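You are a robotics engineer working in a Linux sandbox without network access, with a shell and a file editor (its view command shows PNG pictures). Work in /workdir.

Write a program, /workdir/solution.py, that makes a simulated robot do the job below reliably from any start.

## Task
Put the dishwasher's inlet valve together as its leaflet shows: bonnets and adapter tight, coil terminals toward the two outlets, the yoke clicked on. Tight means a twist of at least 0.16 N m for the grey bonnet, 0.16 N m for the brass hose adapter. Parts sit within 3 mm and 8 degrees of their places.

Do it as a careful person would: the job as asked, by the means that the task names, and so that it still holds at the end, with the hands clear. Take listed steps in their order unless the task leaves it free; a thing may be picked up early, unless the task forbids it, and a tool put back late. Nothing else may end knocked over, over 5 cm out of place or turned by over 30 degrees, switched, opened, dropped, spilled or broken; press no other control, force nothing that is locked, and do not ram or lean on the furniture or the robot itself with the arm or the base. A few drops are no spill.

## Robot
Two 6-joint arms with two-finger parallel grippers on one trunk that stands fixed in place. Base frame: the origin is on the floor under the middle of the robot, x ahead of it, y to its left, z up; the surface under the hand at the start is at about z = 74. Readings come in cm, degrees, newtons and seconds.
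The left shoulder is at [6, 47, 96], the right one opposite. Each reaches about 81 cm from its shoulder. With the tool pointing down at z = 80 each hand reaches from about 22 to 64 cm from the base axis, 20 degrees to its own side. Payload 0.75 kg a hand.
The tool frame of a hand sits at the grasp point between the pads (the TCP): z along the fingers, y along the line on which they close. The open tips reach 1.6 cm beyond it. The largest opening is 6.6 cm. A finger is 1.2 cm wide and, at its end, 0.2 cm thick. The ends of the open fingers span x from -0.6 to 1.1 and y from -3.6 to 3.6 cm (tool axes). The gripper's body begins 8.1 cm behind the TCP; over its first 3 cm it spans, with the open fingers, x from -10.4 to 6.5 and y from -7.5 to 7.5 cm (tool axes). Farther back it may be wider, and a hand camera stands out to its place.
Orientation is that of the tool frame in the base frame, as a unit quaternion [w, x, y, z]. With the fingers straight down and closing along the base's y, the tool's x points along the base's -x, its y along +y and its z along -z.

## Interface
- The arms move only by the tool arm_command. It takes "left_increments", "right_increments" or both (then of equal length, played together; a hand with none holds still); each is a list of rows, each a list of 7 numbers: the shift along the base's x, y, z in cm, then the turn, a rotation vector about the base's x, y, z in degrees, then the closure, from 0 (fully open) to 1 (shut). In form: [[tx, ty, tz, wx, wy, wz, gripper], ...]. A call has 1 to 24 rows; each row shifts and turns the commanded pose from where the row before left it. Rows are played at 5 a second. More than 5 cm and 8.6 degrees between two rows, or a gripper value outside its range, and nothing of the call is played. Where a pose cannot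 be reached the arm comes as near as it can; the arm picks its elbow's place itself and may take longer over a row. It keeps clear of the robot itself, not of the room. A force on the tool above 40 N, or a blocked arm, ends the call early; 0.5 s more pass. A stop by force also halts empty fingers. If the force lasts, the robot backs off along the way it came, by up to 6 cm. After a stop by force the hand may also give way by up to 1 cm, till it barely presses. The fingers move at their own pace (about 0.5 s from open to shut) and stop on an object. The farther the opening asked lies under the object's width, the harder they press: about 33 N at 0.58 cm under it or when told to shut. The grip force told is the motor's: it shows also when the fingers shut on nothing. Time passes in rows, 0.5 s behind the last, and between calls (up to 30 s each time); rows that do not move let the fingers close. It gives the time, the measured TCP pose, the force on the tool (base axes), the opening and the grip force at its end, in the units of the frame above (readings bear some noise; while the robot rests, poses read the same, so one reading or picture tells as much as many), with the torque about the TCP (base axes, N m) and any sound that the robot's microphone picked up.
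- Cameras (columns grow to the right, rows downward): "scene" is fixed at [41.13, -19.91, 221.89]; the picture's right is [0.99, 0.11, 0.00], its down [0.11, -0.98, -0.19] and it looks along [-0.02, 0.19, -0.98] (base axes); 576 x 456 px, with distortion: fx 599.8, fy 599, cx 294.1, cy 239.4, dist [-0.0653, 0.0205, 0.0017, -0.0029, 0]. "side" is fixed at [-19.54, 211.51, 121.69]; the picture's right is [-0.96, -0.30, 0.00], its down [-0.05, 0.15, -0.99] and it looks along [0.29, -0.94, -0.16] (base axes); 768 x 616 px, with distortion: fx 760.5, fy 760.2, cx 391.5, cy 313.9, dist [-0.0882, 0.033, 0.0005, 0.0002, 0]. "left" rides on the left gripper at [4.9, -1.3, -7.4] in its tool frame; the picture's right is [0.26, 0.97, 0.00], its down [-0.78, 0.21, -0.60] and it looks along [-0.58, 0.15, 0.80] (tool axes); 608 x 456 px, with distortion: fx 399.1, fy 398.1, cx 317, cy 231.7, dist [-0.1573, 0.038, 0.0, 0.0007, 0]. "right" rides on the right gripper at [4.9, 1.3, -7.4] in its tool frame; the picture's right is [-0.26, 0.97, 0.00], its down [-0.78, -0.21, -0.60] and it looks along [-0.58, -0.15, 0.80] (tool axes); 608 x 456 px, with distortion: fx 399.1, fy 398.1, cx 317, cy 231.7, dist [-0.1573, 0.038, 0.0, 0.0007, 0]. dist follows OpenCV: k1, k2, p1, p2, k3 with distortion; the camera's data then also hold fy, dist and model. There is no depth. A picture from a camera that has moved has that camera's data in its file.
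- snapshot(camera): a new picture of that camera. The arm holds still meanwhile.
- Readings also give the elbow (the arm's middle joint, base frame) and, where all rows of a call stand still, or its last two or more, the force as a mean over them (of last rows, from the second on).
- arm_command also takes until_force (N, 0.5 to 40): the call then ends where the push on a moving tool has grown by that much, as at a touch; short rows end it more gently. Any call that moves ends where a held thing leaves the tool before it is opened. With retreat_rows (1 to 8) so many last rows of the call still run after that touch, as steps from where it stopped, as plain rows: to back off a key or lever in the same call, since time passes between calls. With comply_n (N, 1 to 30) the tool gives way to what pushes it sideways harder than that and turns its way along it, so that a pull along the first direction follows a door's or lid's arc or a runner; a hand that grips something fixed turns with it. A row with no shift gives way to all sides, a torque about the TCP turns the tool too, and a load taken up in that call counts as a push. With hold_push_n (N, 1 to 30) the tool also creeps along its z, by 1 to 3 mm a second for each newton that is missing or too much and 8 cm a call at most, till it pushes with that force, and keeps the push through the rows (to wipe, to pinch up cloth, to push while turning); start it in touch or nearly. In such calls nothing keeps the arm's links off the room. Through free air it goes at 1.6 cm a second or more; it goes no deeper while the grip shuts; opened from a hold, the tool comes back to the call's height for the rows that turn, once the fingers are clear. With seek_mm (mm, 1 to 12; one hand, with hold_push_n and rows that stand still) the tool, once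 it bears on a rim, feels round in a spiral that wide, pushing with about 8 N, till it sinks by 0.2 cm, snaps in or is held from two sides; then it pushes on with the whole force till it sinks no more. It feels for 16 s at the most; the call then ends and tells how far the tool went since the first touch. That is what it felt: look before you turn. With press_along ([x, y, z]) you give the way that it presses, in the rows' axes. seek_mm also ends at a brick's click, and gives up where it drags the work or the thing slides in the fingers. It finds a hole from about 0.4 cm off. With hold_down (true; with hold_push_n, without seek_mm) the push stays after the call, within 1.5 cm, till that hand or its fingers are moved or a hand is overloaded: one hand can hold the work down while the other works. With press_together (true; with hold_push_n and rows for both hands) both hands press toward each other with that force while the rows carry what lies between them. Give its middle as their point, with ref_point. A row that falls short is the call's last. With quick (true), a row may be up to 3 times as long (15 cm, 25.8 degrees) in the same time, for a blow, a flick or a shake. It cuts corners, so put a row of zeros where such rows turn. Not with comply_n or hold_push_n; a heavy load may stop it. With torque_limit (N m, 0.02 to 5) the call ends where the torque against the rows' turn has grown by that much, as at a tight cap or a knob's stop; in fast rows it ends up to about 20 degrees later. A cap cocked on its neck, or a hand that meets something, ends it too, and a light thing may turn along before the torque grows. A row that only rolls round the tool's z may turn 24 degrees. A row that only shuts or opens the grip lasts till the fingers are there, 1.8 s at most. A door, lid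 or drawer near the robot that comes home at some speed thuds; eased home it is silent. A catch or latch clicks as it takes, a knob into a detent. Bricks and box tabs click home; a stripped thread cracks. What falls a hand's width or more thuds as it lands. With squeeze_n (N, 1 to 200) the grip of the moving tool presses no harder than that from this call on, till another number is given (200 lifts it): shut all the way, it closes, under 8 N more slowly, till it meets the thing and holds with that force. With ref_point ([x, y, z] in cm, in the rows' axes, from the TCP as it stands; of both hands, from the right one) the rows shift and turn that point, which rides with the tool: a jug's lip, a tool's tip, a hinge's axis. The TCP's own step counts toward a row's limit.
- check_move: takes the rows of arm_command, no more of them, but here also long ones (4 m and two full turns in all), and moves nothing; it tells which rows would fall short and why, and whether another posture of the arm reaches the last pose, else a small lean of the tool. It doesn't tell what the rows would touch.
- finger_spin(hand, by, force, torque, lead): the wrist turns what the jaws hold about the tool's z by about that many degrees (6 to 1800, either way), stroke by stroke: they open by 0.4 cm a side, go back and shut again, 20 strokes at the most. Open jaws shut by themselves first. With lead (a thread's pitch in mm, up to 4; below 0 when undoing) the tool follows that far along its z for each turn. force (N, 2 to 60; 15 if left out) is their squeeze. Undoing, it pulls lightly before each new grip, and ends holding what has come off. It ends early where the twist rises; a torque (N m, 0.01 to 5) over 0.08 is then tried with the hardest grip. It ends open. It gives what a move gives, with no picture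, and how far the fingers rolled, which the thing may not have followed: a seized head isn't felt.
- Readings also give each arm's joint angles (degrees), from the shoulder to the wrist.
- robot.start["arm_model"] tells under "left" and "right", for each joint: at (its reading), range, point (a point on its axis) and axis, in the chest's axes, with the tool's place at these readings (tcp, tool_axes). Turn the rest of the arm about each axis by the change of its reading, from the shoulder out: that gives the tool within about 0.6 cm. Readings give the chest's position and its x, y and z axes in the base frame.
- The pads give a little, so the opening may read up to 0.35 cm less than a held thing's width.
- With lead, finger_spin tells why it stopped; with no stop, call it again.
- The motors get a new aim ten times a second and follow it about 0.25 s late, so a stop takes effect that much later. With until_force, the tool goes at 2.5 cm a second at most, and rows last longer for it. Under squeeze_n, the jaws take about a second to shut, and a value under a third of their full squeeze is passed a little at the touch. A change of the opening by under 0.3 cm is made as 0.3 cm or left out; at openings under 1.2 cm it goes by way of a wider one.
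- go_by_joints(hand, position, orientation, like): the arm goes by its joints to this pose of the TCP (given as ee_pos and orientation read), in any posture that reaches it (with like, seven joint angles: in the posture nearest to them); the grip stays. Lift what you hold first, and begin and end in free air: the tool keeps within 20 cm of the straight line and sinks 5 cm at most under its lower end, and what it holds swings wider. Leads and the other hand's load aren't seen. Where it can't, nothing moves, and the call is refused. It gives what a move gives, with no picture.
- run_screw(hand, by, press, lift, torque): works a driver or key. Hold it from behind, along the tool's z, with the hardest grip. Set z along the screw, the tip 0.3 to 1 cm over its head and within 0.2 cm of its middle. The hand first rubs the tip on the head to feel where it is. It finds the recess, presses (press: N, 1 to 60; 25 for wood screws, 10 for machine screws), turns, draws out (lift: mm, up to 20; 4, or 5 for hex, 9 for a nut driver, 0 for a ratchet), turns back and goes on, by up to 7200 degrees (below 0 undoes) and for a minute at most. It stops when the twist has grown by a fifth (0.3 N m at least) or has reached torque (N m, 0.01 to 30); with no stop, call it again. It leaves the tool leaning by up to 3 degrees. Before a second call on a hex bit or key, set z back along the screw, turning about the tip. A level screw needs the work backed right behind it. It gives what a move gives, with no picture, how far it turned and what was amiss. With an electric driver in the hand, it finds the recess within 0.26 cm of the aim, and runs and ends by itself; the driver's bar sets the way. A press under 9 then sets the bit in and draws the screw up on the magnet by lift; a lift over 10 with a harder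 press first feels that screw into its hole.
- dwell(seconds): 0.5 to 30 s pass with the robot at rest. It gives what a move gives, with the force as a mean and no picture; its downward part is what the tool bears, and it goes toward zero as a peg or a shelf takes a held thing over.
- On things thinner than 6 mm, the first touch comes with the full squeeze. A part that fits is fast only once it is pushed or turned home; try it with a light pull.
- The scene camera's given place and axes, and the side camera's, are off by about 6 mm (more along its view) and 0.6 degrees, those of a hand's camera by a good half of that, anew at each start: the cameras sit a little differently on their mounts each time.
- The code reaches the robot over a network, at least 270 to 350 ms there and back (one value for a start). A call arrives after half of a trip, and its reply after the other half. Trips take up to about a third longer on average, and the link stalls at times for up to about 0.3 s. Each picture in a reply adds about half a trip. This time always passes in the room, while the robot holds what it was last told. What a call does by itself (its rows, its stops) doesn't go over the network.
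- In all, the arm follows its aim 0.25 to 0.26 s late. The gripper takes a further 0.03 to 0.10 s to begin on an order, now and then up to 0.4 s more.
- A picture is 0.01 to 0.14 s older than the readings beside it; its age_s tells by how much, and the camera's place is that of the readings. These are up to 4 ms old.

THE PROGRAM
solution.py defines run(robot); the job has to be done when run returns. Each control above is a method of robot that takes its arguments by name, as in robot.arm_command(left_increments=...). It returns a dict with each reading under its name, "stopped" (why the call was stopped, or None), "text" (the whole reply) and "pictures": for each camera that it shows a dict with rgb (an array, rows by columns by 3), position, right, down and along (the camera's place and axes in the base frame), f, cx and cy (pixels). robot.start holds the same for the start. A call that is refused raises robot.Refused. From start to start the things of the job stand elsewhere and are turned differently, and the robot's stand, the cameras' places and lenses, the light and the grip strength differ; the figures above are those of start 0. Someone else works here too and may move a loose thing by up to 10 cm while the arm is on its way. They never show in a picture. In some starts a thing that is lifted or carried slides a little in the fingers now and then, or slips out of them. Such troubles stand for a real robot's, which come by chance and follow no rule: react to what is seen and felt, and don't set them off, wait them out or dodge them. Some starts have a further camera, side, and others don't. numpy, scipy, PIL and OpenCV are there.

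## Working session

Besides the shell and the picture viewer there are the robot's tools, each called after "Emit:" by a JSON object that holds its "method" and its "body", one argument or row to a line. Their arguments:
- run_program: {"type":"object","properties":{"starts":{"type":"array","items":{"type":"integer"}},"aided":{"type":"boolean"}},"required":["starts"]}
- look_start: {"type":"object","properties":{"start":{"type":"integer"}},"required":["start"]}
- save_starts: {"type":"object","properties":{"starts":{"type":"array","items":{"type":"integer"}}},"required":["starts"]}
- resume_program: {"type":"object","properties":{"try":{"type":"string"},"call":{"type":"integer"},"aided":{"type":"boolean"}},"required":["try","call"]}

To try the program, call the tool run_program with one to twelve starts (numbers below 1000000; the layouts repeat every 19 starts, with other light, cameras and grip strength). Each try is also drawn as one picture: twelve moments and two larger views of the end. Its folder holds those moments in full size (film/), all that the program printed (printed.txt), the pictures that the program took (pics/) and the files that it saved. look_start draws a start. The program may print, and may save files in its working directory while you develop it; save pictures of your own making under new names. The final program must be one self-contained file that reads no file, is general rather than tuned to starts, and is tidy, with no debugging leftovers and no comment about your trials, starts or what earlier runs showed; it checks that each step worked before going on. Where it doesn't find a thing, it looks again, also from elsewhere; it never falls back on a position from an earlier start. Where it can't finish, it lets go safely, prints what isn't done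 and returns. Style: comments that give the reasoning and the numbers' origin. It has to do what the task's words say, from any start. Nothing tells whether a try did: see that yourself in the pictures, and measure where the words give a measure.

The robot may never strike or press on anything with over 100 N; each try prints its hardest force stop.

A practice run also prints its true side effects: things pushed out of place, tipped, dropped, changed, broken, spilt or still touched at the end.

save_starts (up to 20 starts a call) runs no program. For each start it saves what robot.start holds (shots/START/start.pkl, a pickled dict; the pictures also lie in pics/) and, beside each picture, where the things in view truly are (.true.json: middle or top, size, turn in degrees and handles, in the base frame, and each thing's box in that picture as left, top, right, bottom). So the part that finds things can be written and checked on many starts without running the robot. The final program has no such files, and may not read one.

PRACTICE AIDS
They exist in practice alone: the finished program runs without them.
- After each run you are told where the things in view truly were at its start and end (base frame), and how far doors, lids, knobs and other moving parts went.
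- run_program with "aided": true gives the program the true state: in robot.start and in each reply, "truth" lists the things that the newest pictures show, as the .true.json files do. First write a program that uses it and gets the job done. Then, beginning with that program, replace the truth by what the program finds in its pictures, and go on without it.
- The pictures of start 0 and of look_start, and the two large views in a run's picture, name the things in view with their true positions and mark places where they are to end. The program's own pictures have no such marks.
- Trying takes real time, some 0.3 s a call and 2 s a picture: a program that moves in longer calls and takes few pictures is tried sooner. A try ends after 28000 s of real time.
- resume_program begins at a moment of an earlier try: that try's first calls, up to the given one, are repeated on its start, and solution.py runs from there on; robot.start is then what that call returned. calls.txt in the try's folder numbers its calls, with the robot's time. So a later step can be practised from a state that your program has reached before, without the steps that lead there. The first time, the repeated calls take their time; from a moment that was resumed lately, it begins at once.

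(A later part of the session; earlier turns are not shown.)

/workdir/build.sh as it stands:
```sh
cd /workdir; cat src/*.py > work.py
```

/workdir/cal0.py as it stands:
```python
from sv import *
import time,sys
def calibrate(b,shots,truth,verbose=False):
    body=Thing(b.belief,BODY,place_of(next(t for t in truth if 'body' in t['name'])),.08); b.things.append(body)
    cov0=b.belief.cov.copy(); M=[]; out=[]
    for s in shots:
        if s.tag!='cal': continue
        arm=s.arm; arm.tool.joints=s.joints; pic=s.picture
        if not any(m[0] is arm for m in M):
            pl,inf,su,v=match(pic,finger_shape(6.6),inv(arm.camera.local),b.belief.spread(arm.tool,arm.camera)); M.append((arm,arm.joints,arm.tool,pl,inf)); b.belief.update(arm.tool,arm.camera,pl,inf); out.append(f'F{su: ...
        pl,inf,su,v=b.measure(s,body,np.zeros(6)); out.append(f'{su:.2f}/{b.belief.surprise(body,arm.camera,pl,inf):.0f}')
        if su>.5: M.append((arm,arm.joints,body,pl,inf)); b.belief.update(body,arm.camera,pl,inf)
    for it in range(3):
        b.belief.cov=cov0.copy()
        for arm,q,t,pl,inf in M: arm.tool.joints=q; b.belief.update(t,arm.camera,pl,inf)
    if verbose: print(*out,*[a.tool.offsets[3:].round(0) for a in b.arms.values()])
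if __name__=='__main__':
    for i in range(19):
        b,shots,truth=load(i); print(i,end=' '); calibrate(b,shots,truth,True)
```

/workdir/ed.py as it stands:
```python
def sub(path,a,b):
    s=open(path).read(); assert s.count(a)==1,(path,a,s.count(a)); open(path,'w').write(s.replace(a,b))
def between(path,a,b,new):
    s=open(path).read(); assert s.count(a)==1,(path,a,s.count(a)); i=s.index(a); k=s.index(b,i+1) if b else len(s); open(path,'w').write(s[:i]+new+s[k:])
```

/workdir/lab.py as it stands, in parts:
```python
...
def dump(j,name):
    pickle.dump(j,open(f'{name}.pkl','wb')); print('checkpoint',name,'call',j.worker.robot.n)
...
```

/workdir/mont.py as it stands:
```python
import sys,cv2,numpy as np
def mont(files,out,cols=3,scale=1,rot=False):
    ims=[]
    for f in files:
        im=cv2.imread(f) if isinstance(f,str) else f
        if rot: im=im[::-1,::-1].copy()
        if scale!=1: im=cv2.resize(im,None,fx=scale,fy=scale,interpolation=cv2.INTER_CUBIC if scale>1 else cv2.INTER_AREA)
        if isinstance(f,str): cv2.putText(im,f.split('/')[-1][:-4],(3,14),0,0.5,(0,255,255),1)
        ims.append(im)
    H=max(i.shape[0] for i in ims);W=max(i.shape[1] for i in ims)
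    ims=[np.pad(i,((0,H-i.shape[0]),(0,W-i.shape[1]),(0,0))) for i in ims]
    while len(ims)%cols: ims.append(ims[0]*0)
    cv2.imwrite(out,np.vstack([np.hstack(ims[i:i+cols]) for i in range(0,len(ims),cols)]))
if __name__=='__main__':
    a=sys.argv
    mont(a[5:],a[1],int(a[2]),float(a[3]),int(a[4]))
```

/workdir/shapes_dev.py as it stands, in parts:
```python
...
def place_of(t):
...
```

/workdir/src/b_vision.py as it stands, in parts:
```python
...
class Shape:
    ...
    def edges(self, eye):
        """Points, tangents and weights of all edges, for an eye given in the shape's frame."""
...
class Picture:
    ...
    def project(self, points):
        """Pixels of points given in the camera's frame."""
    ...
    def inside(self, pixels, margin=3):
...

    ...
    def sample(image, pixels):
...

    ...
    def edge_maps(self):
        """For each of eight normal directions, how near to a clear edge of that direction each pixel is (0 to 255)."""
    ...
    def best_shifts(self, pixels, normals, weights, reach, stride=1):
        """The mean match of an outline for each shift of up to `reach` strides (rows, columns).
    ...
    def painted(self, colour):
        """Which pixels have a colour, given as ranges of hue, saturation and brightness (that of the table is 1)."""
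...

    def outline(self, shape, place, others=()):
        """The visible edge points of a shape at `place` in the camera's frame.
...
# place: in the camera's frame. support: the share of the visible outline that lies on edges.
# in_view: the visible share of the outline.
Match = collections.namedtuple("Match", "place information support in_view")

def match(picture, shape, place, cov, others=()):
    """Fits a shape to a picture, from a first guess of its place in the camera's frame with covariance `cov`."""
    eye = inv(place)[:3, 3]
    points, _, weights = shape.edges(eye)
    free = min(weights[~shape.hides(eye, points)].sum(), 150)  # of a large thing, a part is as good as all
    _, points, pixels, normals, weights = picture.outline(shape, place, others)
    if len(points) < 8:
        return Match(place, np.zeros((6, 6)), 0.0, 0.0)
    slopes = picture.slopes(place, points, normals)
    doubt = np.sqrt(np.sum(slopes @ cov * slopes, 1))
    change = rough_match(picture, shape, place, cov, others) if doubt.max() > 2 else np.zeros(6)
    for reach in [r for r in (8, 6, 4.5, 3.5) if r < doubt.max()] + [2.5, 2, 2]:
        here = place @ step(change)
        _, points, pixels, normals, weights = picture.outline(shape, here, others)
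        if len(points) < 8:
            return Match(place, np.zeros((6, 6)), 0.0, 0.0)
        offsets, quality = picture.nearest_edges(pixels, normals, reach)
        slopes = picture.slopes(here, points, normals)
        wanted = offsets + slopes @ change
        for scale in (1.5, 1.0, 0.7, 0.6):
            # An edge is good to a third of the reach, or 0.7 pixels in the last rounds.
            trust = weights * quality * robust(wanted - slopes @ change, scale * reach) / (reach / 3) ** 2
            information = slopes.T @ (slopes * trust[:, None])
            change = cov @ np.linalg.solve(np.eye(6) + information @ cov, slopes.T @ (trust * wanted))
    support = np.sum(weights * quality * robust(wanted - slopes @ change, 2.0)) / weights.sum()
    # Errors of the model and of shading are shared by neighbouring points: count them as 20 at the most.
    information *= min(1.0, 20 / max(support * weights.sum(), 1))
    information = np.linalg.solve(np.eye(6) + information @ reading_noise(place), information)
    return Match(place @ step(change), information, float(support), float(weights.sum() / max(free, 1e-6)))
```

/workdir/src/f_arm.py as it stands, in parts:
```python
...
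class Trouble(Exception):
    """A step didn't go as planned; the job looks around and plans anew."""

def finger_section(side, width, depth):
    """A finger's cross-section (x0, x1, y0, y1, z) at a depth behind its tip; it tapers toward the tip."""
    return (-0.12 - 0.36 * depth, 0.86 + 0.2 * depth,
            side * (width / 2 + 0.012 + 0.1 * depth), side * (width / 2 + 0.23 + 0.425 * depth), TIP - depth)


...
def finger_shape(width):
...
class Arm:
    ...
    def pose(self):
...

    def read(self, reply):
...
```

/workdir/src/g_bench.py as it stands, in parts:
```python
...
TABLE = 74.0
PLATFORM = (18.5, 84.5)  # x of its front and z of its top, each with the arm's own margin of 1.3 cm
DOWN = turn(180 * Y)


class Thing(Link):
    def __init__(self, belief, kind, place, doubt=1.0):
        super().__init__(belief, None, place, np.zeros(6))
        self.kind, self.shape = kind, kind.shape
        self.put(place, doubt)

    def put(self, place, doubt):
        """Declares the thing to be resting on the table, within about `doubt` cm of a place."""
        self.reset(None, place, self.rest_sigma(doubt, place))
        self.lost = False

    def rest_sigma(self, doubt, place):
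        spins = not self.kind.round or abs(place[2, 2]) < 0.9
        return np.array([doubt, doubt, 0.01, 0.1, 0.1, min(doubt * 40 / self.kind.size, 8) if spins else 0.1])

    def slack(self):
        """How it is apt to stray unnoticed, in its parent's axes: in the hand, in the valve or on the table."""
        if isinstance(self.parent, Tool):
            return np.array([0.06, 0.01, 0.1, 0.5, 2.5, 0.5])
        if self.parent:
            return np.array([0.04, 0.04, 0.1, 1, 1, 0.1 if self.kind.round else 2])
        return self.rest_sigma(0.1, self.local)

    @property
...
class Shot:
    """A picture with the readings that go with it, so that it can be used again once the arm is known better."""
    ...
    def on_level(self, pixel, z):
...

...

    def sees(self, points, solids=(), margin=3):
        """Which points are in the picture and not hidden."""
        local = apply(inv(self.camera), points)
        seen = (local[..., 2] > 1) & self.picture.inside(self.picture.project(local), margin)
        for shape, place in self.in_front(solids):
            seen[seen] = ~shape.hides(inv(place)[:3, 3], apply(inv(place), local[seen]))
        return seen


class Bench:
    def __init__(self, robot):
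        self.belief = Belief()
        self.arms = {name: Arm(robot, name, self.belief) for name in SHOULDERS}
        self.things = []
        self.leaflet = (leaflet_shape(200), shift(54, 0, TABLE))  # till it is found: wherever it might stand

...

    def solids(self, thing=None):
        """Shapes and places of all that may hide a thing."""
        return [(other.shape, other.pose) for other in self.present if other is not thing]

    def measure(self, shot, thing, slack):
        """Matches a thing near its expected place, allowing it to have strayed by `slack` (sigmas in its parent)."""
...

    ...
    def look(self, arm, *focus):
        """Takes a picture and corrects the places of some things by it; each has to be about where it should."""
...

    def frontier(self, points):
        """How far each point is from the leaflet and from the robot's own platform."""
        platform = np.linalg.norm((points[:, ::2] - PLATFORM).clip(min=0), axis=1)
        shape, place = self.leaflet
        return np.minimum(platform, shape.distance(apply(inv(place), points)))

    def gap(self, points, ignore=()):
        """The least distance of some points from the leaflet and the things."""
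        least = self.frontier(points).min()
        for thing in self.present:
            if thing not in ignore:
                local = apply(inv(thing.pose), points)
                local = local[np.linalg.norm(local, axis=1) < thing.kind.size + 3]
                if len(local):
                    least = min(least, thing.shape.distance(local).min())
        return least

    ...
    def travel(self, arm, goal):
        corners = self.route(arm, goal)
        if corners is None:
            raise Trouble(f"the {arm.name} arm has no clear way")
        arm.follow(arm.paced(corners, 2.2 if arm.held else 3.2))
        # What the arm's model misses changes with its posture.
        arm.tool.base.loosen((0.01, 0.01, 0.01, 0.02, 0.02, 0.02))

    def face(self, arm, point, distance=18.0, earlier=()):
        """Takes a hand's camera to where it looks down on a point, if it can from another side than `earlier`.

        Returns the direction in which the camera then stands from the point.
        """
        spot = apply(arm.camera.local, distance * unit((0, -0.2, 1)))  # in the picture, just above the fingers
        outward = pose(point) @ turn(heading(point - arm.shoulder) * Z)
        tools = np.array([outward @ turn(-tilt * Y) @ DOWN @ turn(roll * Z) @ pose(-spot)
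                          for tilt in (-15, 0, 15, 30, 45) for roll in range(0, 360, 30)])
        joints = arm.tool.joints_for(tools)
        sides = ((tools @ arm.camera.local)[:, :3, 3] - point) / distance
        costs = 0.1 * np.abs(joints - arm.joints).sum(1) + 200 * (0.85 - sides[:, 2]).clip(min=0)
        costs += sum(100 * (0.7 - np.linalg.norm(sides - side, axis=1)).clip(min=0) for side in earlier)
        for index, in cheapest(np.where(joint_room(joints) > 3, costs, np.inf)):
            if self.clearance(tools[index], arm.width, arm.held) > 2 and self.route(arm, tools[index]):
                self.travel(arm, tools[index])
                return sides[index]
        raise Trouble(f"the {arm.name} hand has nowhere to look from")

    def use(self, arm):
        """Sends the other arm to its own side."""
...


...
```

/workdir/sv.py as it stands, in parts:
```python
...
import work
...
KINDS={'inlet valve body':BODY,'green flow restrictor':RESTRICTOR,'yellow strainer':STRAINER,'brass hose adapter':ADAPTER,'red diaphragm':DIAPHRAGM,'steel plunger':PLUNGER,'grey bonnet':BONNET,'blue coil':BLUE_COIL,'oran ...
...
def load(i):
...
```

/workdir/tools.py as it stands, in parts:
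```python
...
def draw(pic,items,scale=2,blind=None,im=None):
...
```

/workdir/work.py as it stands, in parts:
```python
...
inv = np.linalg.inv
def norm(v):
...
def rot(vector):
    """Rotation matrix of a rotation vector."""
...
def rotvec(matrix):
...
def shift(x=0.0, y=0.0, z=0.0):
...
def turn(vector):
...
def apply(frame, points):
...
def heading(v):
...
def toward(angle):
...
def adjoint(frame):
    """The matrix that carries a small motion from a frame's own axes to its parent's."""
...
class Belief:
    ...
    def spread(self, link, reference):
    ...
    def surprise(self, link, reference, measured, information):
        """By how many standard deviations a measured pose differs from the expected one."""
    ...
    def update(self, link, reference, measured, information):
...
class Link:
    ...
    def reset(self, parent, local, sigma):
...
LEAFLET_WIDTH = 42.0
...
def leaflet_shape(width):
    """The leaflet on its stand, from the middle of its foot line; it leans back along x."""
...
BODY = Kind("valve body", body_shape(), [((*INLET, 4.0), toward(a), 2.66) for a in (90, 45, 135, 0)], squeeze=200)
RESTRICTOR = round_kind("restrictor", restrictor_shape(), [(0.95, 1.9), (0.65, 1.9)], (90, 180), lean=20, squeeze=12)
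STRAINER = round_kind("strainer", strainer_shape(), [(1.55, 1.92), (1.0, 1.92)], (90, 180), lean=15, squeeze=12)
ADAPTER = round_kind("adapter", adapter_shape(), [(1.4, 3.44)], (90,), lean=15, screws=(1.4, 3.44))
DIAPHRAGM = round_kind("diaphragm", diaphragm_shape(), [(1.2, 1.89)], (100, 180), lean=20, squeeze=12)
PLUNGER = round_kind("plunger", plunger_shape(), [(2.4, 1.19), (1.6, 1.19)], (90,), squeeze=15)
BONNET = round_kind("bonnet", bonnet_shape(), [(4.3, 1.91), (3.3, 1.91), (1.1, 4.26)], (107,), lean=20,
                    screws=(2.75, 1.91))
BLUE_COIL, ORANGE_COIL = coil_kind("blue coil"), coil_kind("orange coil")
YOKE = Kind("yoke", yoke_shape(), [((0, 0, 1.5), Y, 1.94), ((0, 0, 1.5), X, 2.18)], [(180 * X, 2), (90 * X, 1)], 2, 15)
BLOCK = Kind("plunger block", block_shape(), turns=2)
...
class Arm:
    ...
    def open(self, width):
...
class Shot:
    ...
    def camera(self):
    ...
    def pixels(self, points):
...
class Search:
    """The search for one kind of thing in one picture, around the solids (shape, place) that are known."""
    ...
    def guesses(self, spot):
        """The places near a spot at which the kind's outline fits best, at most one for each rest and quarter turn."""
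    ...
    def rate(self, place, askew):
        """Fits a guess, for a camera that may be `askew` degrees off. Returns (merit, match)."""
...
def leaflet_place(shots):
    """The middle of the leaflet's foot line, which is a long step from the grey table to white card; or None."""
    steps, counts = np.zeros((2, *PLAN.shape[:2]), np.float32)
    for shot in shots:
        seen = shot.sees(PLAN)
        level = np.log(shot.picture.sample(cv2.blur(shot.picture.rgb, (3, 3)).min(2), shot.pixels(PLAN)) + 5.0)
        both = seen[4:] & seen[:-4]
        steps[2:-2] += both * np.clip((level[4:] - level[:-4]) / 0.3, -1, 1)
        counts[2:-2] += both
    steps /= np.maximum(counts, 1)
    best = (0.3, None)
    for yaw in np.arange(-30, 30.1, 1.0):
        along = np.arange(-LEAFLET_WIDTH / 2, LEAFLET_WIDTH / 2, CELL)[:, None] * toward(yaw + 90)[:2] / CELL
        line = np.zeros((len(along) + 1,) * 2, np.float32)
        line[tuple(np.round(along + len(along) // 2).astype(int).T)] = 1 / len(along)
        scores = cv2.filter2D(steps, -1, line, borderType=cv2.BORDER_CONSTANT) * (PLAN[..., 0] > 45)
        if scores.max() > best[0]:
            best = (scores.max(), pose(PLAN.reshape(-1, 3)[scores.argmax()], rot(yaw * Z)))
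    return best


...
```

View /workdir/v/a.png

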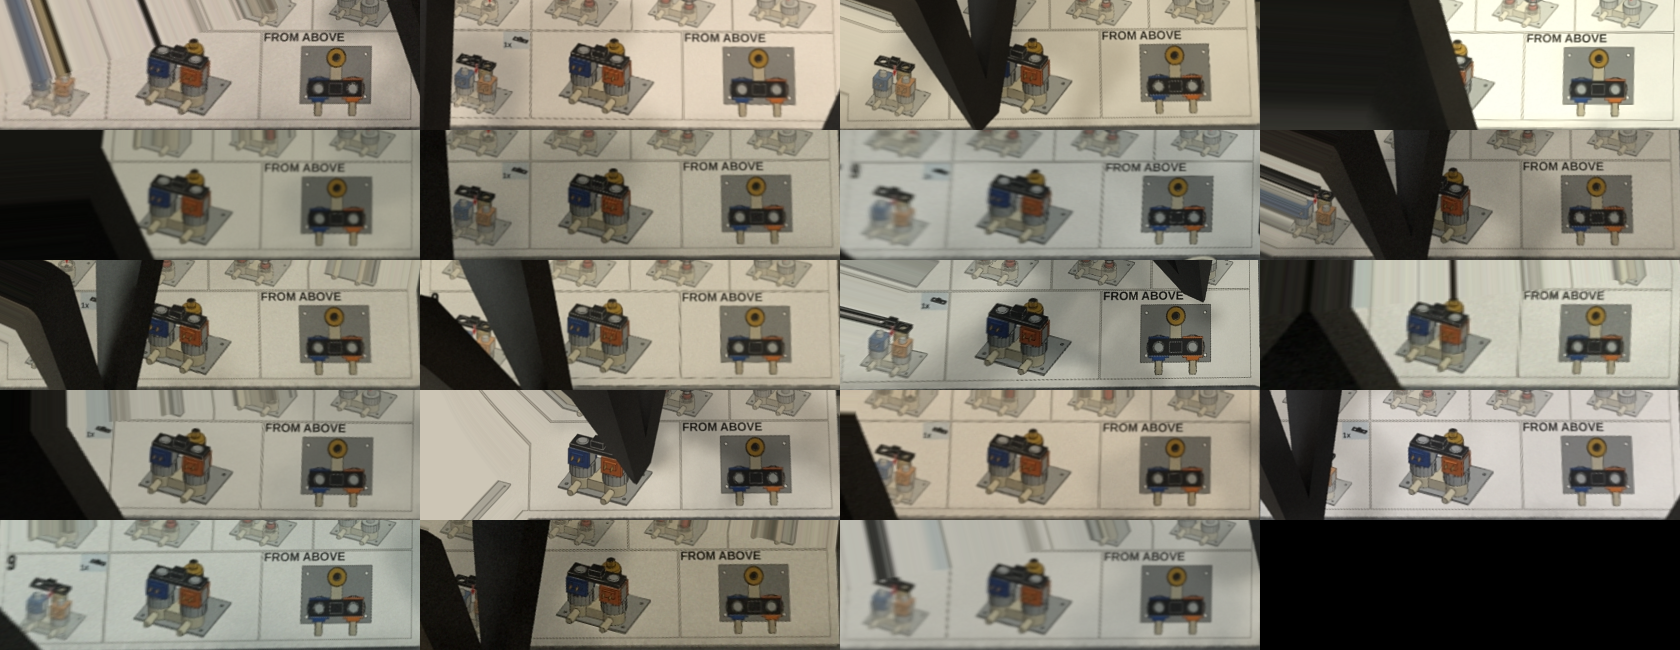

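```bash
cd /workdir && cat > fp.py <<'E'
from cal0 import *
import sys
cv2.setNumThreads(1)
ORDER=[BLOCK,ORANGE_COIL,BLUE_COIL,ADAPTER,STRAINER,RESTRICTOR,DIAPHRAGM,YOKE,BONNET,PLUNGER]
R=[]
for i in range(int(sys.argv[1]),19,2):
    b,shots,truth=load(i); calibrate(b,shots,truth); lp=leaflet_place(shots)[1]@shift(-.6)
    sol=[(leaflet_shape(42),lp),(BODY.shape,b.things[0].pose)]
    for kind in ORDER:
        T=[place_of(t) for t in truth if KINDS.get(t['name']) is kind]; t0=time.time()
        S=[Search(s,kind,sol) for s in shots]
        spots=sorted([(v,p,s) for s in S for v,p in s.spots()],key=lambda x:-x[0]); nf=0; nt=[0]*len(T)
        for rank,(v,p,s) in enumerate(spots):
            d=[norm((apply(t,kind.middle)-p)[:2]) for t in T]; k=int(np.argmin(d)); near=d[k]<kind.radius+1
            if near and nt[k]>=3 or not near and nf>=6: continue
            G=s.guesses(p)
            if not G: continue
            rs=sorted([(*s.rate(g,.4),g) for g in G[:4]],key=lambda r:-r[0].support); r=rs[0]; W=s.shot.camera@r[0].place
            e=norm(apply(W,kind.middle)-apply(T[k],kind.middle)); ang=min(norm(rotvec(inv(T[k]@q)@W)) for q in kind.spins)
            R.append((kind.name,i,near,e,ang,v,rank,nf,r[0].support,r[0].in_view,*r[1:4],k,nt[k],shots.index(s.shot),W))
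            if near: nt[k]+=1
            else: nf+=1
        if min(nt)==0: print('no seed',i,kind.name)
        sol+=[(kind.shape,t) for t in T]
pickle.dump(R,open(f'v/fp{sys.argv[1]}.pkl','wb'))
E
export OMP_NUM_THREADS=1 OPENBLAS_NUM_THREADS=1; time (python3 fp.py 0 & python3 fp.py 1; wait)
cat > fq.py <<'E'
from sv import *
R=sum((pickle.load(open(f'v/fp{k}.pkl','rb')) for k in (0,1)),[])
for n in dict.fromkeys(r[0] for r in R):
    A=np.array([r[1:-1] for r in R if r[0]==n],float); near=A[:,1]>0; good=near&(A[:,2]<.6)&(A[:,3]<20); first=near&(A[:,13]==0)
    print(n,'true',good.sum(),'/',near.sum(),'first',(good&first).sum(),'/',first.sum(),'false before first',A[first,6].max(),'min seed',A[first,4].min().round(2))
    for nm,m,q in (('  true ',good,(2,10,50)),('  wrong',near&~good,(50,100)),('  false',~near,(50,90,100))):
        if m.sum(): print(nm,m.sum(),'sup',np.percentile(A[m,7],q),'view',np.percentile(A[m,8],q),'col',np.percentile(A[m,9],q),'spill',np.percentile(A[m,10],[100-x for x in q]),'clut',np.percentile(A[m,11],[100-x for x in q]))
E
python3 fq.py
```

```text
plunger block true 56 / 57 first 19 / 19 false before first 6.0 min seed 0.19
  true  56 sup [0.86 0.9  0.95] view [0.55 0.6  1.  ] col [0.68 0.76 0.91] spill [0.26 0.13 0.  ] clut [0.51 0.39 0.21]
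  wrong 1 sup [0.28 0.28] view [0.76 0.76] col [0.61 0.61] spill [0.11 0.11] clut [0.2 0.2]
  false 110 sup [0.28 0.5  0.93] view [1.   1.   1.13] col [0.86 0.99 1.  ] spill [0.45 0.1  0.  ] clut [0.25 0.11 0.02]
orange coil true 21 / 57 first 7 / 19 false before first 0.0 min seed 0.27
  true  21 sup [0.79 0.79 0.82] view [0.82 1.01 1.05] col [0.56 0.59 0.71] spill [0. 0. 0.] clut [0.38 0.31 0.18]
  wrong 36 sup [0.83 0.96] view [1.   1.09] col [0.82 0.96] spill [0. 0.] clut [0.16 0.05]
blue coil true 29 / 57 first 7 / 19 false before first 0.0 min seed 0.25
  true  29 sup [0.68 0.74 0.83] view [0.98 1.02 1.06] col [0.57 0.62 0.7 ] spill [0. 0. 0.] clut [0.31 0.27 0.19]
  wrong 28 sup [0.85 0.96] view [1.   1.19] col [0.82 0.94] spill [0. 0.] clut [0.23 0.1 ]
  false 1 sup [0.78 0.78 0.78] view [0.56 0.56 0.56] col [0.61 0.61 0.61] spill [0. 0. 0.] clut [0.04 0.04 0.04]
adapter true 55 / 55 first 19 / 19 false before first 0.0 min seed 0.25
  true  55 sup [0.71 0.76 0.8 ] view [0.83 1.   1.01] col [0.71 0.75 0.81] spill [0.06 0.   0.  ] clut [0.42 0.35 0.22]
  false 83 sup [0.29 0.4  0.56] view [1.01 1.24 1.26] col [0.19 0.34 0.42] spill [0. 0. 0.] clut [0.16 0.04 0.01]
strainer true 2 / 57 first 1 / 19 false before first 0.0 min seed 0.3
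  true  2 sup [0.93 0.93 0.95] view [1. 1. 1.] col [0.57 0.59 0.68] spill [0. 0. 0.] clut [0.12 0.12 0.12]
  wrong 55 sup [0.94 0.97] view [1. 1.] col [0.81 0.96] spill [0. 0.] clut [0.15 0.06]
  false 99 sup [0.36 0.61 1.  ] view [1.   1.01 1.21] col [0.63 0.99 1.  ] spill [0.45 0.06 0.02] clut [0.29 0.17 0.13]
restrictor true 41 / 57 first 14 / 19 false before first 0.0 min seed 0.44
  true  41 sup [0.9  0.93 0.95] view [0.98 1.   1.  ] col [0.87 0.89 0.93] spill [0. 0. 0.] clut [0.28 0.23 0.13]
  wrong 16 sup [0.96 0.98] view [1. 1.] col [0.95 0.97] spill [0. 0.] clut [0.17 0.09]
diaphragm true 114 / 114 first 38 / 38 false before first 0.0 min seed 0.38
  true  114 sup [0.75 0.86 0.94] view [0.93 1.   1.  ] col [0.71 0.77 0.83] spill [0. 0. 0.] clut [0.4  0.29 0.18]
yoke true 57 / 57 first 19 / 19 false before first 6.0 min seed 0.14
  true  57 sup [0.62 0.7  0.8 ] view [0.75 0.95 1.32] col [0.78 0.85 0.96] spill [0.36 0.07 0.  ] clut [0.33 0.27 0.11]
  false 114 sup [0.36 0.55 0.8 ] view [1.27 1.49 1.87] col [0.46 0.86 1.  ] spill [0.22 0.02 0.  ] clut [0.3  0.17 0.05]
bonnet true 98 / 114 first 34 / 38 false before first 6.0 min seed 0.29
  true  98 sup [0.55 0.59 0.72] view [0.91 1.21 1.36] col [0.87 0.94 0.99] spill [1. 1. 1.] clut [0.57 0.49 0.28]
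  wrong 16 sup [0.52 0.92] view [1.22 1.53] col [0.98 1.  ] spill [1.   0.96] clut [0.28 0.2 ]
  false 114 sup [0.32 0.57 0.92] view [1.23 1.51 1.58] col [0.98 1.   1.  ] spill [1.   0.72 0.32] clut [0.39 0.23 0.09]
plunger true 62 / 112 first 18 / 38 false before first 6.0 min seed 0.25
  true  62 sup [0.45 0.53 0.69] view [0.47 0.99 1.  ] col [0.93 1.   1.  ] spill [1. 1. 1.] clut [0.36 0.25 0.15]
  wrong 50 sup [0.73 0.94] view [1.   1.03] col [1. 1.] spill [1.  0.7] clut [0.17 0.03]
  false 114 sup [0.46 0.72 0.97] view [1.  1.  1.1] col [1. 1. 1.] spill [1.   0.81 0.11] clut [0.34 0.13 0.01]
real	3m33.009s
user	6m47.417s
sys	0m1.041s
```

```bash
cd /workdir && cat > fv.py <<'E'
from cal0 import *
from tools import draw
R=sum((pickle.load(open(f'v/fp{k}.pkl','rb')) for k in (0,1)),[]); pick=[]
K={k.name:k for k in KINDS.values()}
for n,c in (('plunger block',4),('strainer',5),('blue coil',1),('yoke',6),('bonnet',10),('plunger',14)):
    pick+=sorted([r for r in R if r[0]==n and not r[2]],key=lambda r:-r[8])[:c]
pick+=[r for r in R if r[0]=='bonnet' and r[2] and (r[3]>.6 or r[4]>20)][:10]
ims={}
for i in sorted({r[1] for r in pick}):
    b,shots,truth=load(i); calibrate(b,shots,truth)
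    for j,r in enumerate(pick):
        if r[1]!=i: continue
        s=shots[r[-2]]; k=K[r[0]]; im=draw(s.picture,[(k.shape,inv(s.camera)@r[-1])]); c=s.pixels(apply(r[-1],k.middle))*2
        im=cv2.getRectSubPix(im,(190,190),tuple(c)); cv2.putText(im,f'{i} {r[0][:7]} {r[8]:.2f} c{r[12]:.2f}',(2,14),0,.5,(0,255,255)); cv2.putText(im,f'{r[-1][:2,3].round()} e{r[3]:.1f}',(2,184),0,.5,(0,255,255)); ims[j]=im
mont([ims[j] for j in sorted(ims)],'v/a.png',10)
E
python3 fv.py
```

```text
(no output)
```

View /workdir/v/a.png

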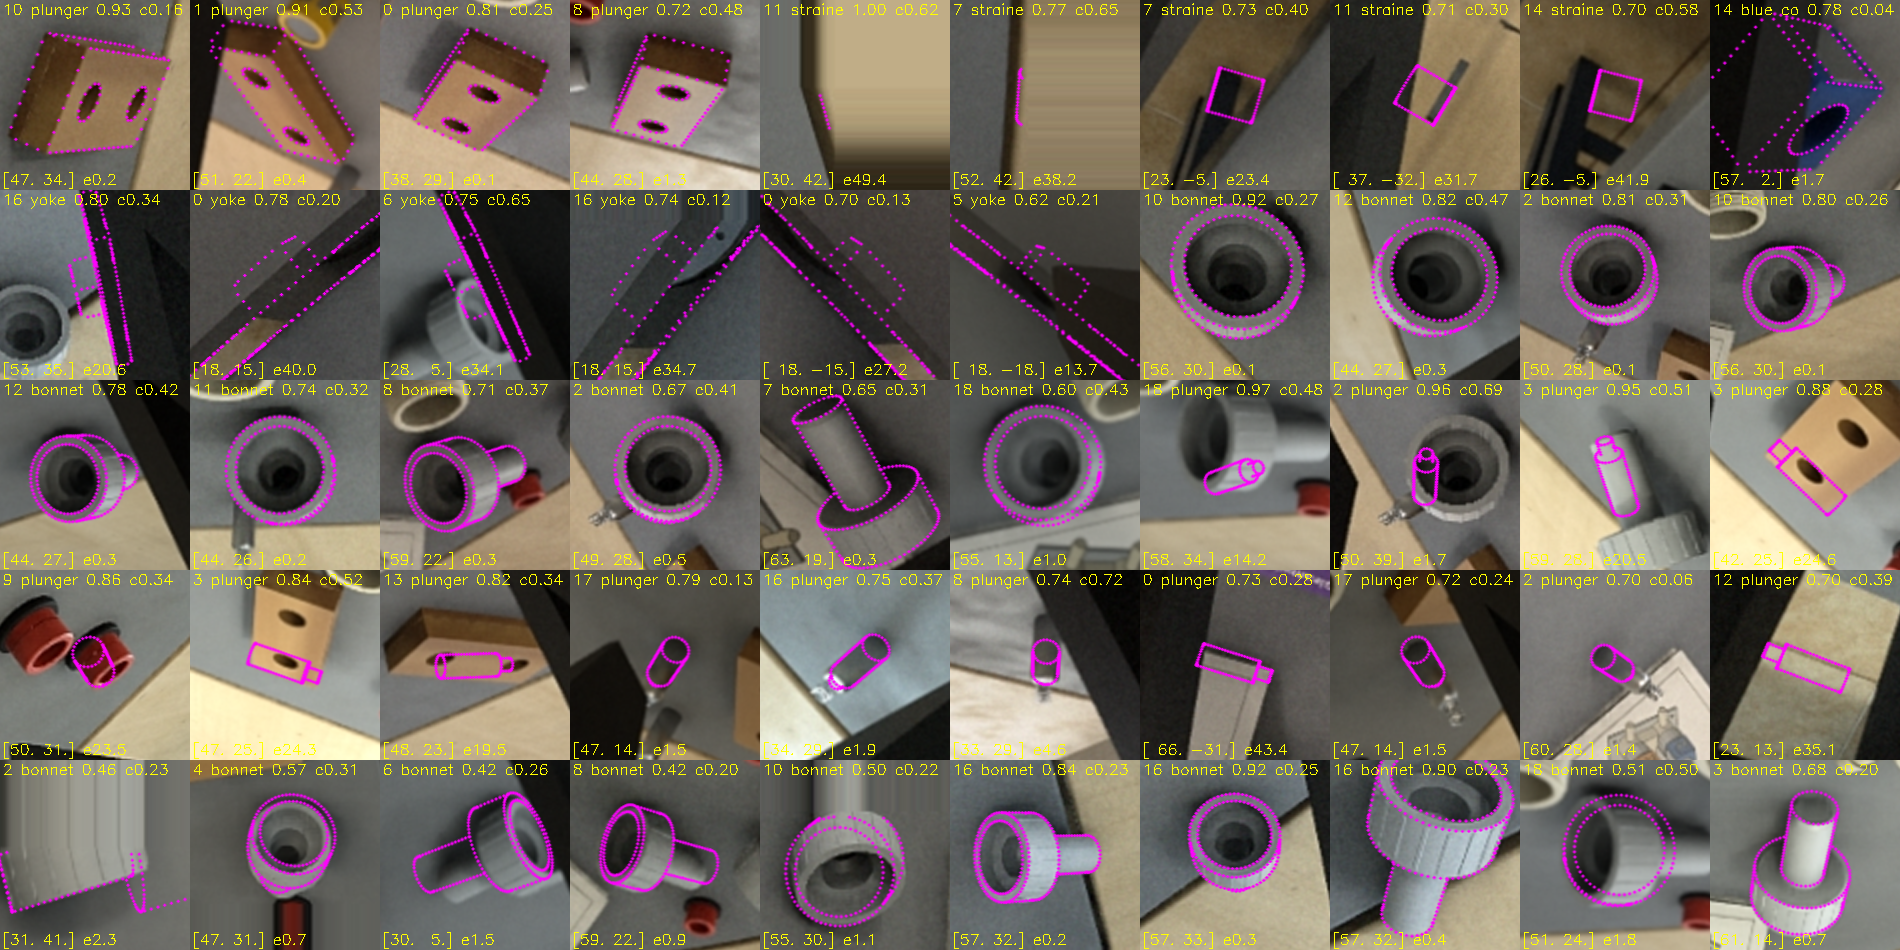

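```bash
cd /workdir && cp -r src /tmp/src_bak1 && cat > src/h_find.py <<'E'


# ----------------------------------------------------------------------------
# Finding things
# ----------------------------------------------------------------------------
CELL = 0.25
PLAN = np.moveaxis(np.mgrid[17:80:CELL, -38:48:CELL, TABLE:TABLE + 1], 0, -1)[:, :, 0]  # what the hands can reach


def covered(picture, solids):
    """Which pixels some solids cover; they are given as (shape, place in the camera's frame)."""
    mask = np.zeros(picture.rgb.shape[:2], np.uint8)
    for shape, place in solids:
        for hull in shape.hulls:
            local = apply(place, hull)
            local = local[local[:, 2] > 0.7 * np.linalg.norm(local[:, :2], axis=1)]
            if len(local):
                cv2.fillConvexPoly(mask, cv2.convexHull(picture.project(local).astype(np.int32)), 1)
    return mask


def grown(mask, pixels):
    return cv2.dilate(mask, np.ones((2 * pixels + 1,) * 2)) > 0


def leaflet_place(shots):
    """The middle of the leaflet's foot line, which is a long step from the grey table to white card; or None."""
    steps, counts = np.zeros((2, *PLAN.shape[:2]), np.float32)
    for shot in shots:
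        seen = shot.sees(PLAN)
        level = np.log(shot.picture.sample(cv2.blur(shot.picture.rgb, (3, 3)).min(2), shot.pixels(PLAN)) + 5.0)
        both = seen[4:] & seen[:-4]
        steps[2:-2] += both * np.clip((level[4:] - level[:-4]) / 0.3, -1, 1)
        counts[2:-2] += both
    steps /= np.maximum(counts, 1)
    best, place = 0.5, None
    for yaw in np.arange(-30, 30.1, 1.0):
        along = np.arange(-LEAFLET_WIDTH / 2, LEAFLET_WIDTH / 2, CELL)[:, None] * toward(yaw + 90)[:2] / CELL
        line = np.zeros((len(along) + 1,) * 2, np.float32)
        line[tuple(np.round(along + len(along) // 2).astype(int).T)] = 1 / len(along)
        scores = cv2.filter2D(steps, -1, line, borderType=cv2.BORDER_CONSTANT)
        if scores.max() > best:
            # The white face begins about 6 mm behind the card's lower edge.
            best, place = scores.max(), pose(PLAN.reshape(-1, 3)[scores.argmax()], rot(yaw * Z)) @ shift(-0.6)
    return place


class Search:
    """The search for one lost thing in one picture."""

    def __init__(self, bench, shot, thing):
        self.shot, self.picture, self.kind = shot, shot.picture, thing.kind
        self.others = shot.in_front(bench.solids() + bench.leaflets)
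        self.riders = [(other.shape, other.local) for other in bench.things if other.parent is thing]
        self.free = ~grown(covered(self.picture, self.others), 5)
        self.painted = self.picture.painted(self.kind.colour) & self.free
        self.edges = self.picture.edge_maps.max(0) * self.free / np.float32(255)
        self.askew = np.sqrt(bench.belief.spread(shot, None).diagonal()[3:].max())  # how far the camera may be off

    def in_front(self, place):
        return self.others + [(shape, place @ local) for shape, local in self.riders]

    def spots(self):
        """Where there are edges in the thing's colour with plain table around them, as (how clearly, point)."""
        points = PLAN + 1.5 * Z
        pixels = self.shot.pixels(points)
        seen = self.shot.faces(points) & self.picture.inside(pixels)
        own, others = (self.picture.sample(self.edges * mask, pixels) * seen for mask in (self.painted, ~self.painted))
        scale = min(self.kind.radius, 0.8 * self.kind.size) / CELL
        blobs = cv2.GaussianBlur(own, (0, 0), 0.55 * scale) - cv2.GaussianBlur(own + others / 2, (0, 0), 1.5 * scale)
        peaks = seen & (blobs > 0.06) & (blobs == cv2.dilate(blobs, np.ones((2 * int(scale) + 1,) * 2)))
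        return list(zip(blobs[peaks], points[peaks]))

    def guesses(self, spot):
        """Places near a spot where the outline fits well: the best of each rest, and the best in other turns."""
        shot, kind, back = self.shot, self.kind, inv(self.shot.camera)
        per_cm, pixel = self.picture.focal[0] / norm(apply(back, spot)), shot.pixels(spot)
        stride = int(kind.radius * per_cm / 35) + 1
        reach = int((1.0 + 0.3 * kind.radius) * per_cm / stride)
        found = {}
        for number, (rest, _) in enumerate(kind.rests):
            height = apply(rest, kind.middle)[2]
            for yaw in np.arange(0, 360 / len(kind.spins) if abs(rest[2, 2]) > 0.99 else 360, 7.5):
                stance = shift(z=-height) @ turn(yaw * Z) @ rest
                place = back @ pose(shot.on_level(pixel, TABLE + height)) @ stance
                _, _, pixels, normals, weights = self.picture.outline(kind.shape, place, self.in_front(place))
                if len(pixels) < 12:
                    continue
                scores = self.picture.best_shifts(pixels, normals, weights, reach, stride)
                moved = (np.array(np.unravel_index(scores.argmax(), scores.shape))[::-1] - reach) * stride
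                if scores.max() > found.get((number, yaw // 90), (0,))[0]:
                    found[number, yaw // 90] = (scores.max(), number,
                                                pose(shot.on_level(pixel + moved, TABLE + height)) @ stance)
        ranked = sorted(found.values(), key=lambda guess: -guess[0])
        return [place for rank, (score, number, place) in enumerate(ranked) if score > ranked[0][0] - 0.15
                and sum(other[1] == number for other in ranked[:rank]) < 1 + 2 * (number == 0 or rank < 3)]

    def fit(self, place):
        axes = adjoint(inv(place) @ pose(apply(place, self.kind.middle)))
        sigma = np.array([0.15, 0.15, 0, 0, 0, 4]) + self.askew * np.array([0.05, 0.05, 0.3, 1, 1, 0])
        place = inv(self.shot.camera) @ place
        return match(self.picture, self.kind.shape, place, axes @ np.diag(sigma ** 2) @ axes.T, self.in_front(place))

    def rate(self, place):
        """How well a place is borne out (0 to 1), and by how many points of the outline.

        The outline has to lie on edges, hold the thing's colour and have plain table around it.
        """
        seen = self.fit(place)
        mask = covered(self.picture, [(self.kind.shape, seen.place)])
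        around = self.free & grown(mask, 12) & ~grown(mask, 4)
        colour = np.sum(self.painted & (mask > 0)) / (mask.sum() + 1)
        clutter = self.edges[around].sum() / (around.sum() + 1)
        return seen.support * min(colour / 0.5, 1) - max(clutter - 0.3, 0), seen.points


def likeliest(guesses, searches):
    """The guess that some pictures bear out best: (mean rating, lowest rating, place)."""
    best = (-np.inf, 0, 0, None)
    for place in guesses:
        ratings, points = np.transpose([search.rate(place) for search in searches])
        # Each point on an edge speaks for a guess and each one off against it; a slight edge to the upright one.
        evidence = np.sum((ratings - 0.4) * points) + (place[2, 2] > 0.9) * 0.04 * points.sum()
        if evidence > best[0]:
            best = (evidence, np.average(ratings, weights=points + 1), ratings.min(), place)
    return best[1:]


class Finder:
    def __init__(self, bench):
        self.bench = bench
        self.sides = []  # (point, direction) of the views so far

    def shoot(self, point, distance, arm=None):
        """A picture of a point, from another side than the last ones."""
        arm = arm or min(self.bench.arms.values(), key=lambda arm: norm(arm.shoulder - point))
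        self.bench.use(arm)
        earlier = [side for other, side in self.sides[-12:] if norm(other - point) < 6]
        self.sides.append((point, self.bench.face(arm, point, distance, earlier)))
        return Shot(arm)

    def sweep(self, start, distance):
        """Yields pictures till all that the hands can reach has been in view, working outward from a point."""
        cells = PLAN[20:-30:12, 28:-16:12].reshape(-1, 3) + Z
        while len(cells):
            first = np.linalg.norm(cells - start, axis=1).argmin()
            target = cells[np.linalg.norm(cells - cells[first], axis=1) < 0.4 * distance].mean(0)
            cells = np.delete(cells, first, 0)
            try:
                shot = self.shoot(target, distance)
            except NoWay:
                continue
            near = np.linalg.norm(cells - shot.camera[:3, 3], axis=1) < 1.35 * distance
            cells = cells[~(near & shot.sees(cells, margin=25) & shot.sees(cells + 2 * Z) & shot.sees(cells - Z))]
            yield shot

    def candidates(self, thing, shots, witnesses=()):
        """Yields (guesses, the searches that bear the best of them out, that one) for the spots in some pictures."""
        searches = [Search(self.bench, shot, thing) for shot in [*shots, *witnesses]]
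        spots = [(clarity, spot, search) for search in searches[:len(shots)] for clarity, spot in search.spots()]
        for _, spot, search in sorted(spots, key=lambda row: -row[0])[:8 + 2 * len(shots)]:
            guesses = search.guesses(spot)
            rating, _, place = likeliest(guesses, [search])
            if rating > 0.42:
                # Pictures agree on a place only once the arms are calibrated.
                points = apply(place, thing.kind.points[::4])
                panel = [search] + [other for other in searches if other is not search and search.askew < 1
                                    and other.shot.faces(points).all()
                                    and other.shot.sees(points, self.bench.solids()).mean() > 0.9][:3]
                rating, _, place = likeliest(guesses, panel)
                if rating > 0.42:
                    yield guesses, panel, place

    def find(self, thing, shots, witnesses=()):
        """Finds a lost thing in some pictures and makes sure of it by a close look. True if that worked."""
        for guesses, panel, place in self.candidates(thing, shots, witnesses):
            middle = apply(place, thing.kind.middle)
            try:
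                close = Search(self.bench, self.shoot(middle, 15 + thing.kind.radius), thing)
            except NoWay:
                continue
            rating, _, place = likeliest(guesses + close.guesses(middle), [*panel, close])
            if rating > 0.47 and close.rate(place)[0] > 0.38:
                thing.put(place, 1.0)
                for search in (close, panel[0]):
                    seen = search.fit(place)
                    self.bench.belief.update(thing, search.shot, seen.place, seen.information)
                return True
        return False

    def search(self, thing):
        """Looks for a lost thing: where it was, then farther and farther around, then all over from closer by."""
        for distance in (27, 20):
            shots = []
            for shot in self.sweep(thing.middle, distance):
                if self.find(thing, [shot], shots[-3:]):
                    return True
                shots = [*shots[-3:], shot]
        return False

    def calibrate(self, body):
        """Views the body from all sides with each hand, which gives the arms' errors. Returns the pictures."""
        bench, belief, prior, sightings, shots = self.bench, self.bench.belief, self.bench.belief.cov.copy(), [], []
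        for arm, distance in itertools.product(bench.arms.values(), (27, 25, 23, 21, 20, 19, 18)):
            shot = self.shoot(body.middle, distance, arm)
            if not any(other.arm is arm for other in shots):
                # The fingers tell how the camera sits on the hand.
                seen = match(shot.picture, finger_shape(shot.width), inv(arm.camera.local),
                             belief.spread(arm.tool, arm.camera))
                sightings.append((arm.tool, arm.camera, seen.place, seen.information))
                belief.update(*sightings[-1])
            shots.append(shot)
            seen = bench.measure(shot, body, np.zeros(6))
            if seen.support > 0.55:
                sightings.append((body, shot, seen.place, seen.information))
                belief.update(*sightings[-1])
        # The first updates were linearised far from the truth, so all are made again from where they ended.
        for _ in range(3):
            belief.cov = prior.copy()
            for sighting in sightings:
                belief.update(*sighting)
        if len(sightings) < len(shots) or max(belief.surprise(*sighting) for sighting in sightings) > 6:
            raise Trouble("the views of the valve body don't agree")
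        return shots

    def survey(self):
        """Finds the body, calibrates the arms on it, and finds the leaflet and the parts."""
        bench, body = self.bench, self.bench.body
        shots = list(self.sweep(np.array([30, 40, TABLE]), 30))
        place = next((search.shot.camera @ search.fit(place).place
                      for _, (search,), place in self.candidates(body, shots) if search.rate(place)[0] > 0.55), None)
        if place is None:
            raise Trouble("the valve body is nowhere to be seen")
        body.put(shift(*place[:2, 3], TABLE) @ turn(heading(place[:3, 0]) * Z), 5.0)
        shots += self.calibrate(body)
        place = leaflet_place(shots)
        if place is None:
            raise Trouble("the leaflet is nowhere to be seen")
        # The next bench's leaflet stands to the right of this one, a little farther back.
        bench.leaflets = [(leaflet_shape(LEAFLET_WIDTH), place),
                          (leaflet_shape(60), pose(place[:3, 3] + (2, -30 - LEAFLET_WIDTH / 2, 0)))]
        for thing in bench.things:
            if thing.lost:
                self.find(thing, shots)
E
python3 - <<'E'
from ed import *
sub('src/b_vision.py','''# in_view: the visible share of the outline.
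Match = collections.namedtuple("Match", "place information support in_view")''','''# in_view: the visible share of the outline. points: how many of its points that is.
Match = collections.namedtuple("Match", "place information support in_view points")''')
s=open('src/b_vision.py').read().replace('Match(place, np.zeros((6, 6)), 0.0, 0.0)','Match(place, np.zeros((6, 6)), 0.0, 0.0, 0.0)').replace('float(support), float(weights.sum() / max(free, 1e-6)))','support, weights.sum() / max(free, 1e-6), weights.sum())')
open('src/b_vision.py','w').write(s)
sub('src/f_arm.py','''def finger_section(''','''class NoWay(Trouble):
    """A hand can't get to a pose; nothing has moved."""


def finger_section(''')
g='src/g_bench.py'
sub(g,'raise Trouble(f"the {arm.name} arm has no clear way")','raise NoWay(f"the {arm.name} arm has no clear way")')
sub(g,'raise Trouble(f"the {arm.name} hand has nowhere','raise NoWay(f"the {arm.name} hand has nowhere')
between(g,'class Thing(Link):','    def slack(self):','''class Thing(Link):
    def __init__(self, belief, kind):
        super().__init__(belief, None, shift(40, 5, TABLE), np.zeros(6))
        self.kind, self.shape, self.lost = kind, kind.shape, True

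    def put(self, place, doubt):
        """Declares the thing to be resting on the table, within about `doubt` cm of a place."""
        self.reset(None, place, self.rest_sigma(doubt, place))
        self.lost = False

    def rest_sigma(self, doubt, place):
        spins = not self.kind.round or abs(place[2, 2]) < 0.9
        level = (0.01, 0.1, 0.1) if self.kind is BODY else (0.025, 0.4, 0.4)
        return np.array([doubt, doubt, *level, min(doubt * 40 / self.kind.size, 8) if spins else 0.1])

''')
sub(g,'''    def sees(self, points''','''    def faces(self, points):
        """Which points are near enough, and seen steeply enough, for things there to be made out."""
        camera = self.camera
        rays = points - camera[:3, 3]
        distance = np.linalg.norm(rays, axis=-1)
        return (distance < 45) & (-rays[..., 2] > 0.6 * distance) & (rays @ camera[:3, 2] > 0.6 * distance)

    def sees(self, points''')
between(g,'        self.things = []\n','    def solids(','''        # In the order of searching: what is plain to see comes first and is then masked.
        self.things = [Thing(self.belief, kind) for kind in (
            BODY, ORANGE_COIL, BLUE_COIL, ADAPTER, STRAINER, RESTRICTOR, DIAPHRAGM, DIAPHRAGM, BLOCK, YOKE,
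            BONNET, BONNET, PLUNGER, PLUNGER)]
        self.body = self.things[0]
        self.leaflets = []  # (shape, place)

    @property
    def present(self):
        return [thing for thing in self.things if not thing.lost and not (thing.parent is self.body and self.body.lost)]

''')
between(g,'    def frontier(','    def gap(','''    def frontier(self, points):
        """How far each point is from the robot's own platform and from the leaflets, or from where they may stand."""
        platform = np.linalg.norm((points[:, ::2] - PLATFORM).clip(min=0), axis=1)
        return np.min([platform, *(shape.distance(apply(inv(place), points))
                                   for shape, place in self.leaflets or [ANY_LEAFLET])], 0)

''')
sub(g,'DOWN = turn(180 * Y)\n','DOWN = turn(180 * Y)\nANY_LEAFLET = (leaflet_shape(200), shift(54, 0, TABLE))  # it stands behind the parts, at the edge of the reach\n')
E
sh build.sh; cat > ff.py <<'E'
from sv import *
import sys,time
cv2.setNumThreads(1)
class Off(Finder):
    def __init__(s,b,shots): s.bench=b; s.all=shots; s.cal=[x for x in shots if x.tag=='cal']
    def sweep(s,*a): return [x for x in s.all if x.tag=='sweep']
    def shoot(s,p,d,arm=None): return next(x for x in s.cal if x.arm is arm and not s.cal.remove(x)) if d>18 else s.last(arm)
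    def last(s,arm): return [x for x in s.all if x.arm is arm][-1]
    def find(s,t,shots):
        t0=time.time(); T=[place_of(x) for x in truth if KINDS.get(x['name']) is t.kind]; k=t.kind; n=0
        D=place_of(next(x for x in truth if 'body' in x['name']))@inv(s.bench.body.pose)
        for G,panel,place in s.candidates(t,shots):
            r,lo,_=likeliest([place],panel); W=D@panel[0].shot.camera@panel[0].fit(place).place
            e,ang=min((norm(apply(W,k.middle)-apply(x,k.middle)),min(norm(rotvec(inv(x@q)@W)) for q in k.spins)) for x in T)
            if e<.7 and ang<15: t.put(place,.1); out.append((k.name,r,lo,n,len(panel),time.time()-t0)); return
            print(' ',i,k.name,'wrong r%.2f lo%.2f n%d e%.1f a%.0f'%(r,lo,len(panel),e,ang),W[:3,3],'z%.1f'%W[2,2]); n+=1
        print(' ',i,k.name,'NOT FOUND')
out=[]
for i in range(int(sys.argv[1]),19,2):
    b,shots,truth=load(i)
    for a in b.arms.values(): a.tool.joints=shots[0].joints
    Off(b,shots).survey()
for n in dict.fromkeys(o[0] for o in out):
    A=np.array([o[1:] for o in out if o[0]==n]); print(n,'r',np.sort(A[:,0])[:3],'lo',np.sort(A[:,1])[:2],'t',A[:,4].mean().round(1))
E
export OMP_NUM_THREADS=1 OPENBLAS_NUM_THREADS=1; time (python3 ff.py 0 > v/o0 2>&1 & python3 ff.py 1 >v/o1 2>&1; wait); cat v/o0 v/o1 | cut -c1-150 | head -90
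```

```text
  16 bonnet wrong r0.87 lo0.84 n2 e0.1 a41 [57.11 32.4  76.38] z-0.3
  16 bonnet wrong r0.87 lo0.84 n2 e0.1 a41 [57.11 32.4  76.38] z-0.3
  16 bonnet wrong r0.90 lo0.90 n2 e0.2 a42 [57.1  32.47 76.41] z-0.3
  16 bonnet wrong r0.90 lo0.90 n1 e0.3 a41 [57.06 32.34 76.23] z-0.3
  16 bonnet NOT FOUND
  16 plunger wrong r0.55 lo0.55 n1 e37.5 a90 [77.06 47.74 74.68] z-0.0
  16 plunger wrong r0.55 lo0.55 n1 e37.5 a90 [77.06 47.74 74.68] z-0.0
orange coil r [0.74 0.78 0.79] lo [0.56 0.7 ] t 1.3
blue coil r [0.72 0.78 0.78] lo [0.68 0.68] t 1.3
adapter r [0.74 0.74 0.76] lo [0.64 0.71] t 0.7
strainer r [0.71 0.83 0.86] lo [0.47 0.64] t 0.6
restrictor r [0.91 0.93 0.93] lo [0.84 0.87] t 0.6
diaphragm r [0.84 0.88 0.89] lo [0.57 0.78] t 0.7
plunger block r [0.84 0.91 0.92] lo [0.58 0.87] t 0.7
yoke r [0.73 0.73 0.74] lo [0.62 0.63] t 1.2
bonnet r [0.61 0.65 0.65] lo [0.53 0.56] t 0.9
plunger r [0.46 0.48 0.49] lo [0.36 0.37] t 1.1
  11 plunger wrong r0.46 lo0.46 n1 e53.5 a90 [22.6  -9.18 74.56] z0.0
  15 bonnet wrong r0.71 lo0.63 n2 e0.1 a47 [31.56  4.67 76.65] z-0.3
  15 bonnet wrong r0.71 lo0.63 n2 e0.1 a47 [31.56  4.67 76.65] z-0.3
  15 bonnet wrong r0.70 lo0.63 n2 e0.4 a48 [31.41  4.8  76.91] z-0.3
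  15 bonnet wrong r0.70 lo0.63 n3 e0.1 a47 [31.48  4.73 76.59] z-0.3
  15 bonnet wrong r0.43 lo0.33 n2 e16.0 a59 [43.89 31.68 76.6 ] z-0.3
  15 bonnet NOT FOUND
orange coil r [0.76 0.78 0.78] lo [0.68 0.73] t 1.4
blue coil r [0.77 0.78 0.83] lo [0.57 0.76] t 1.3
adapter r [0.7  0.76 0.76] lo [0.6  0.72] t 0.7
strainer r [0.71 0.85 0.86] lo [0.22 0.79] t 0.7
restrictor r [0.89 0.92 0.93] lo [0.76 0.82] t 0.6
diaphragm r [0.89 0.91 0.91] lo [0.81 0.83] t 0.7
plunger block r [0.85 0.94 0.94] lo [0.74 0.89] t 0.7
yoke r [0.73 0.74 0.75] lo [0.63 0.68] t 1.2
bonnet r [0.62 0.63 0.64] lo [0.49 0.51] t 1.0
plunger r [0.47 0.5  0.52] lo [0.15 0.36] t 1.3
real	2m40.839s
user	5m14.500s
sys	0m0.942s
```

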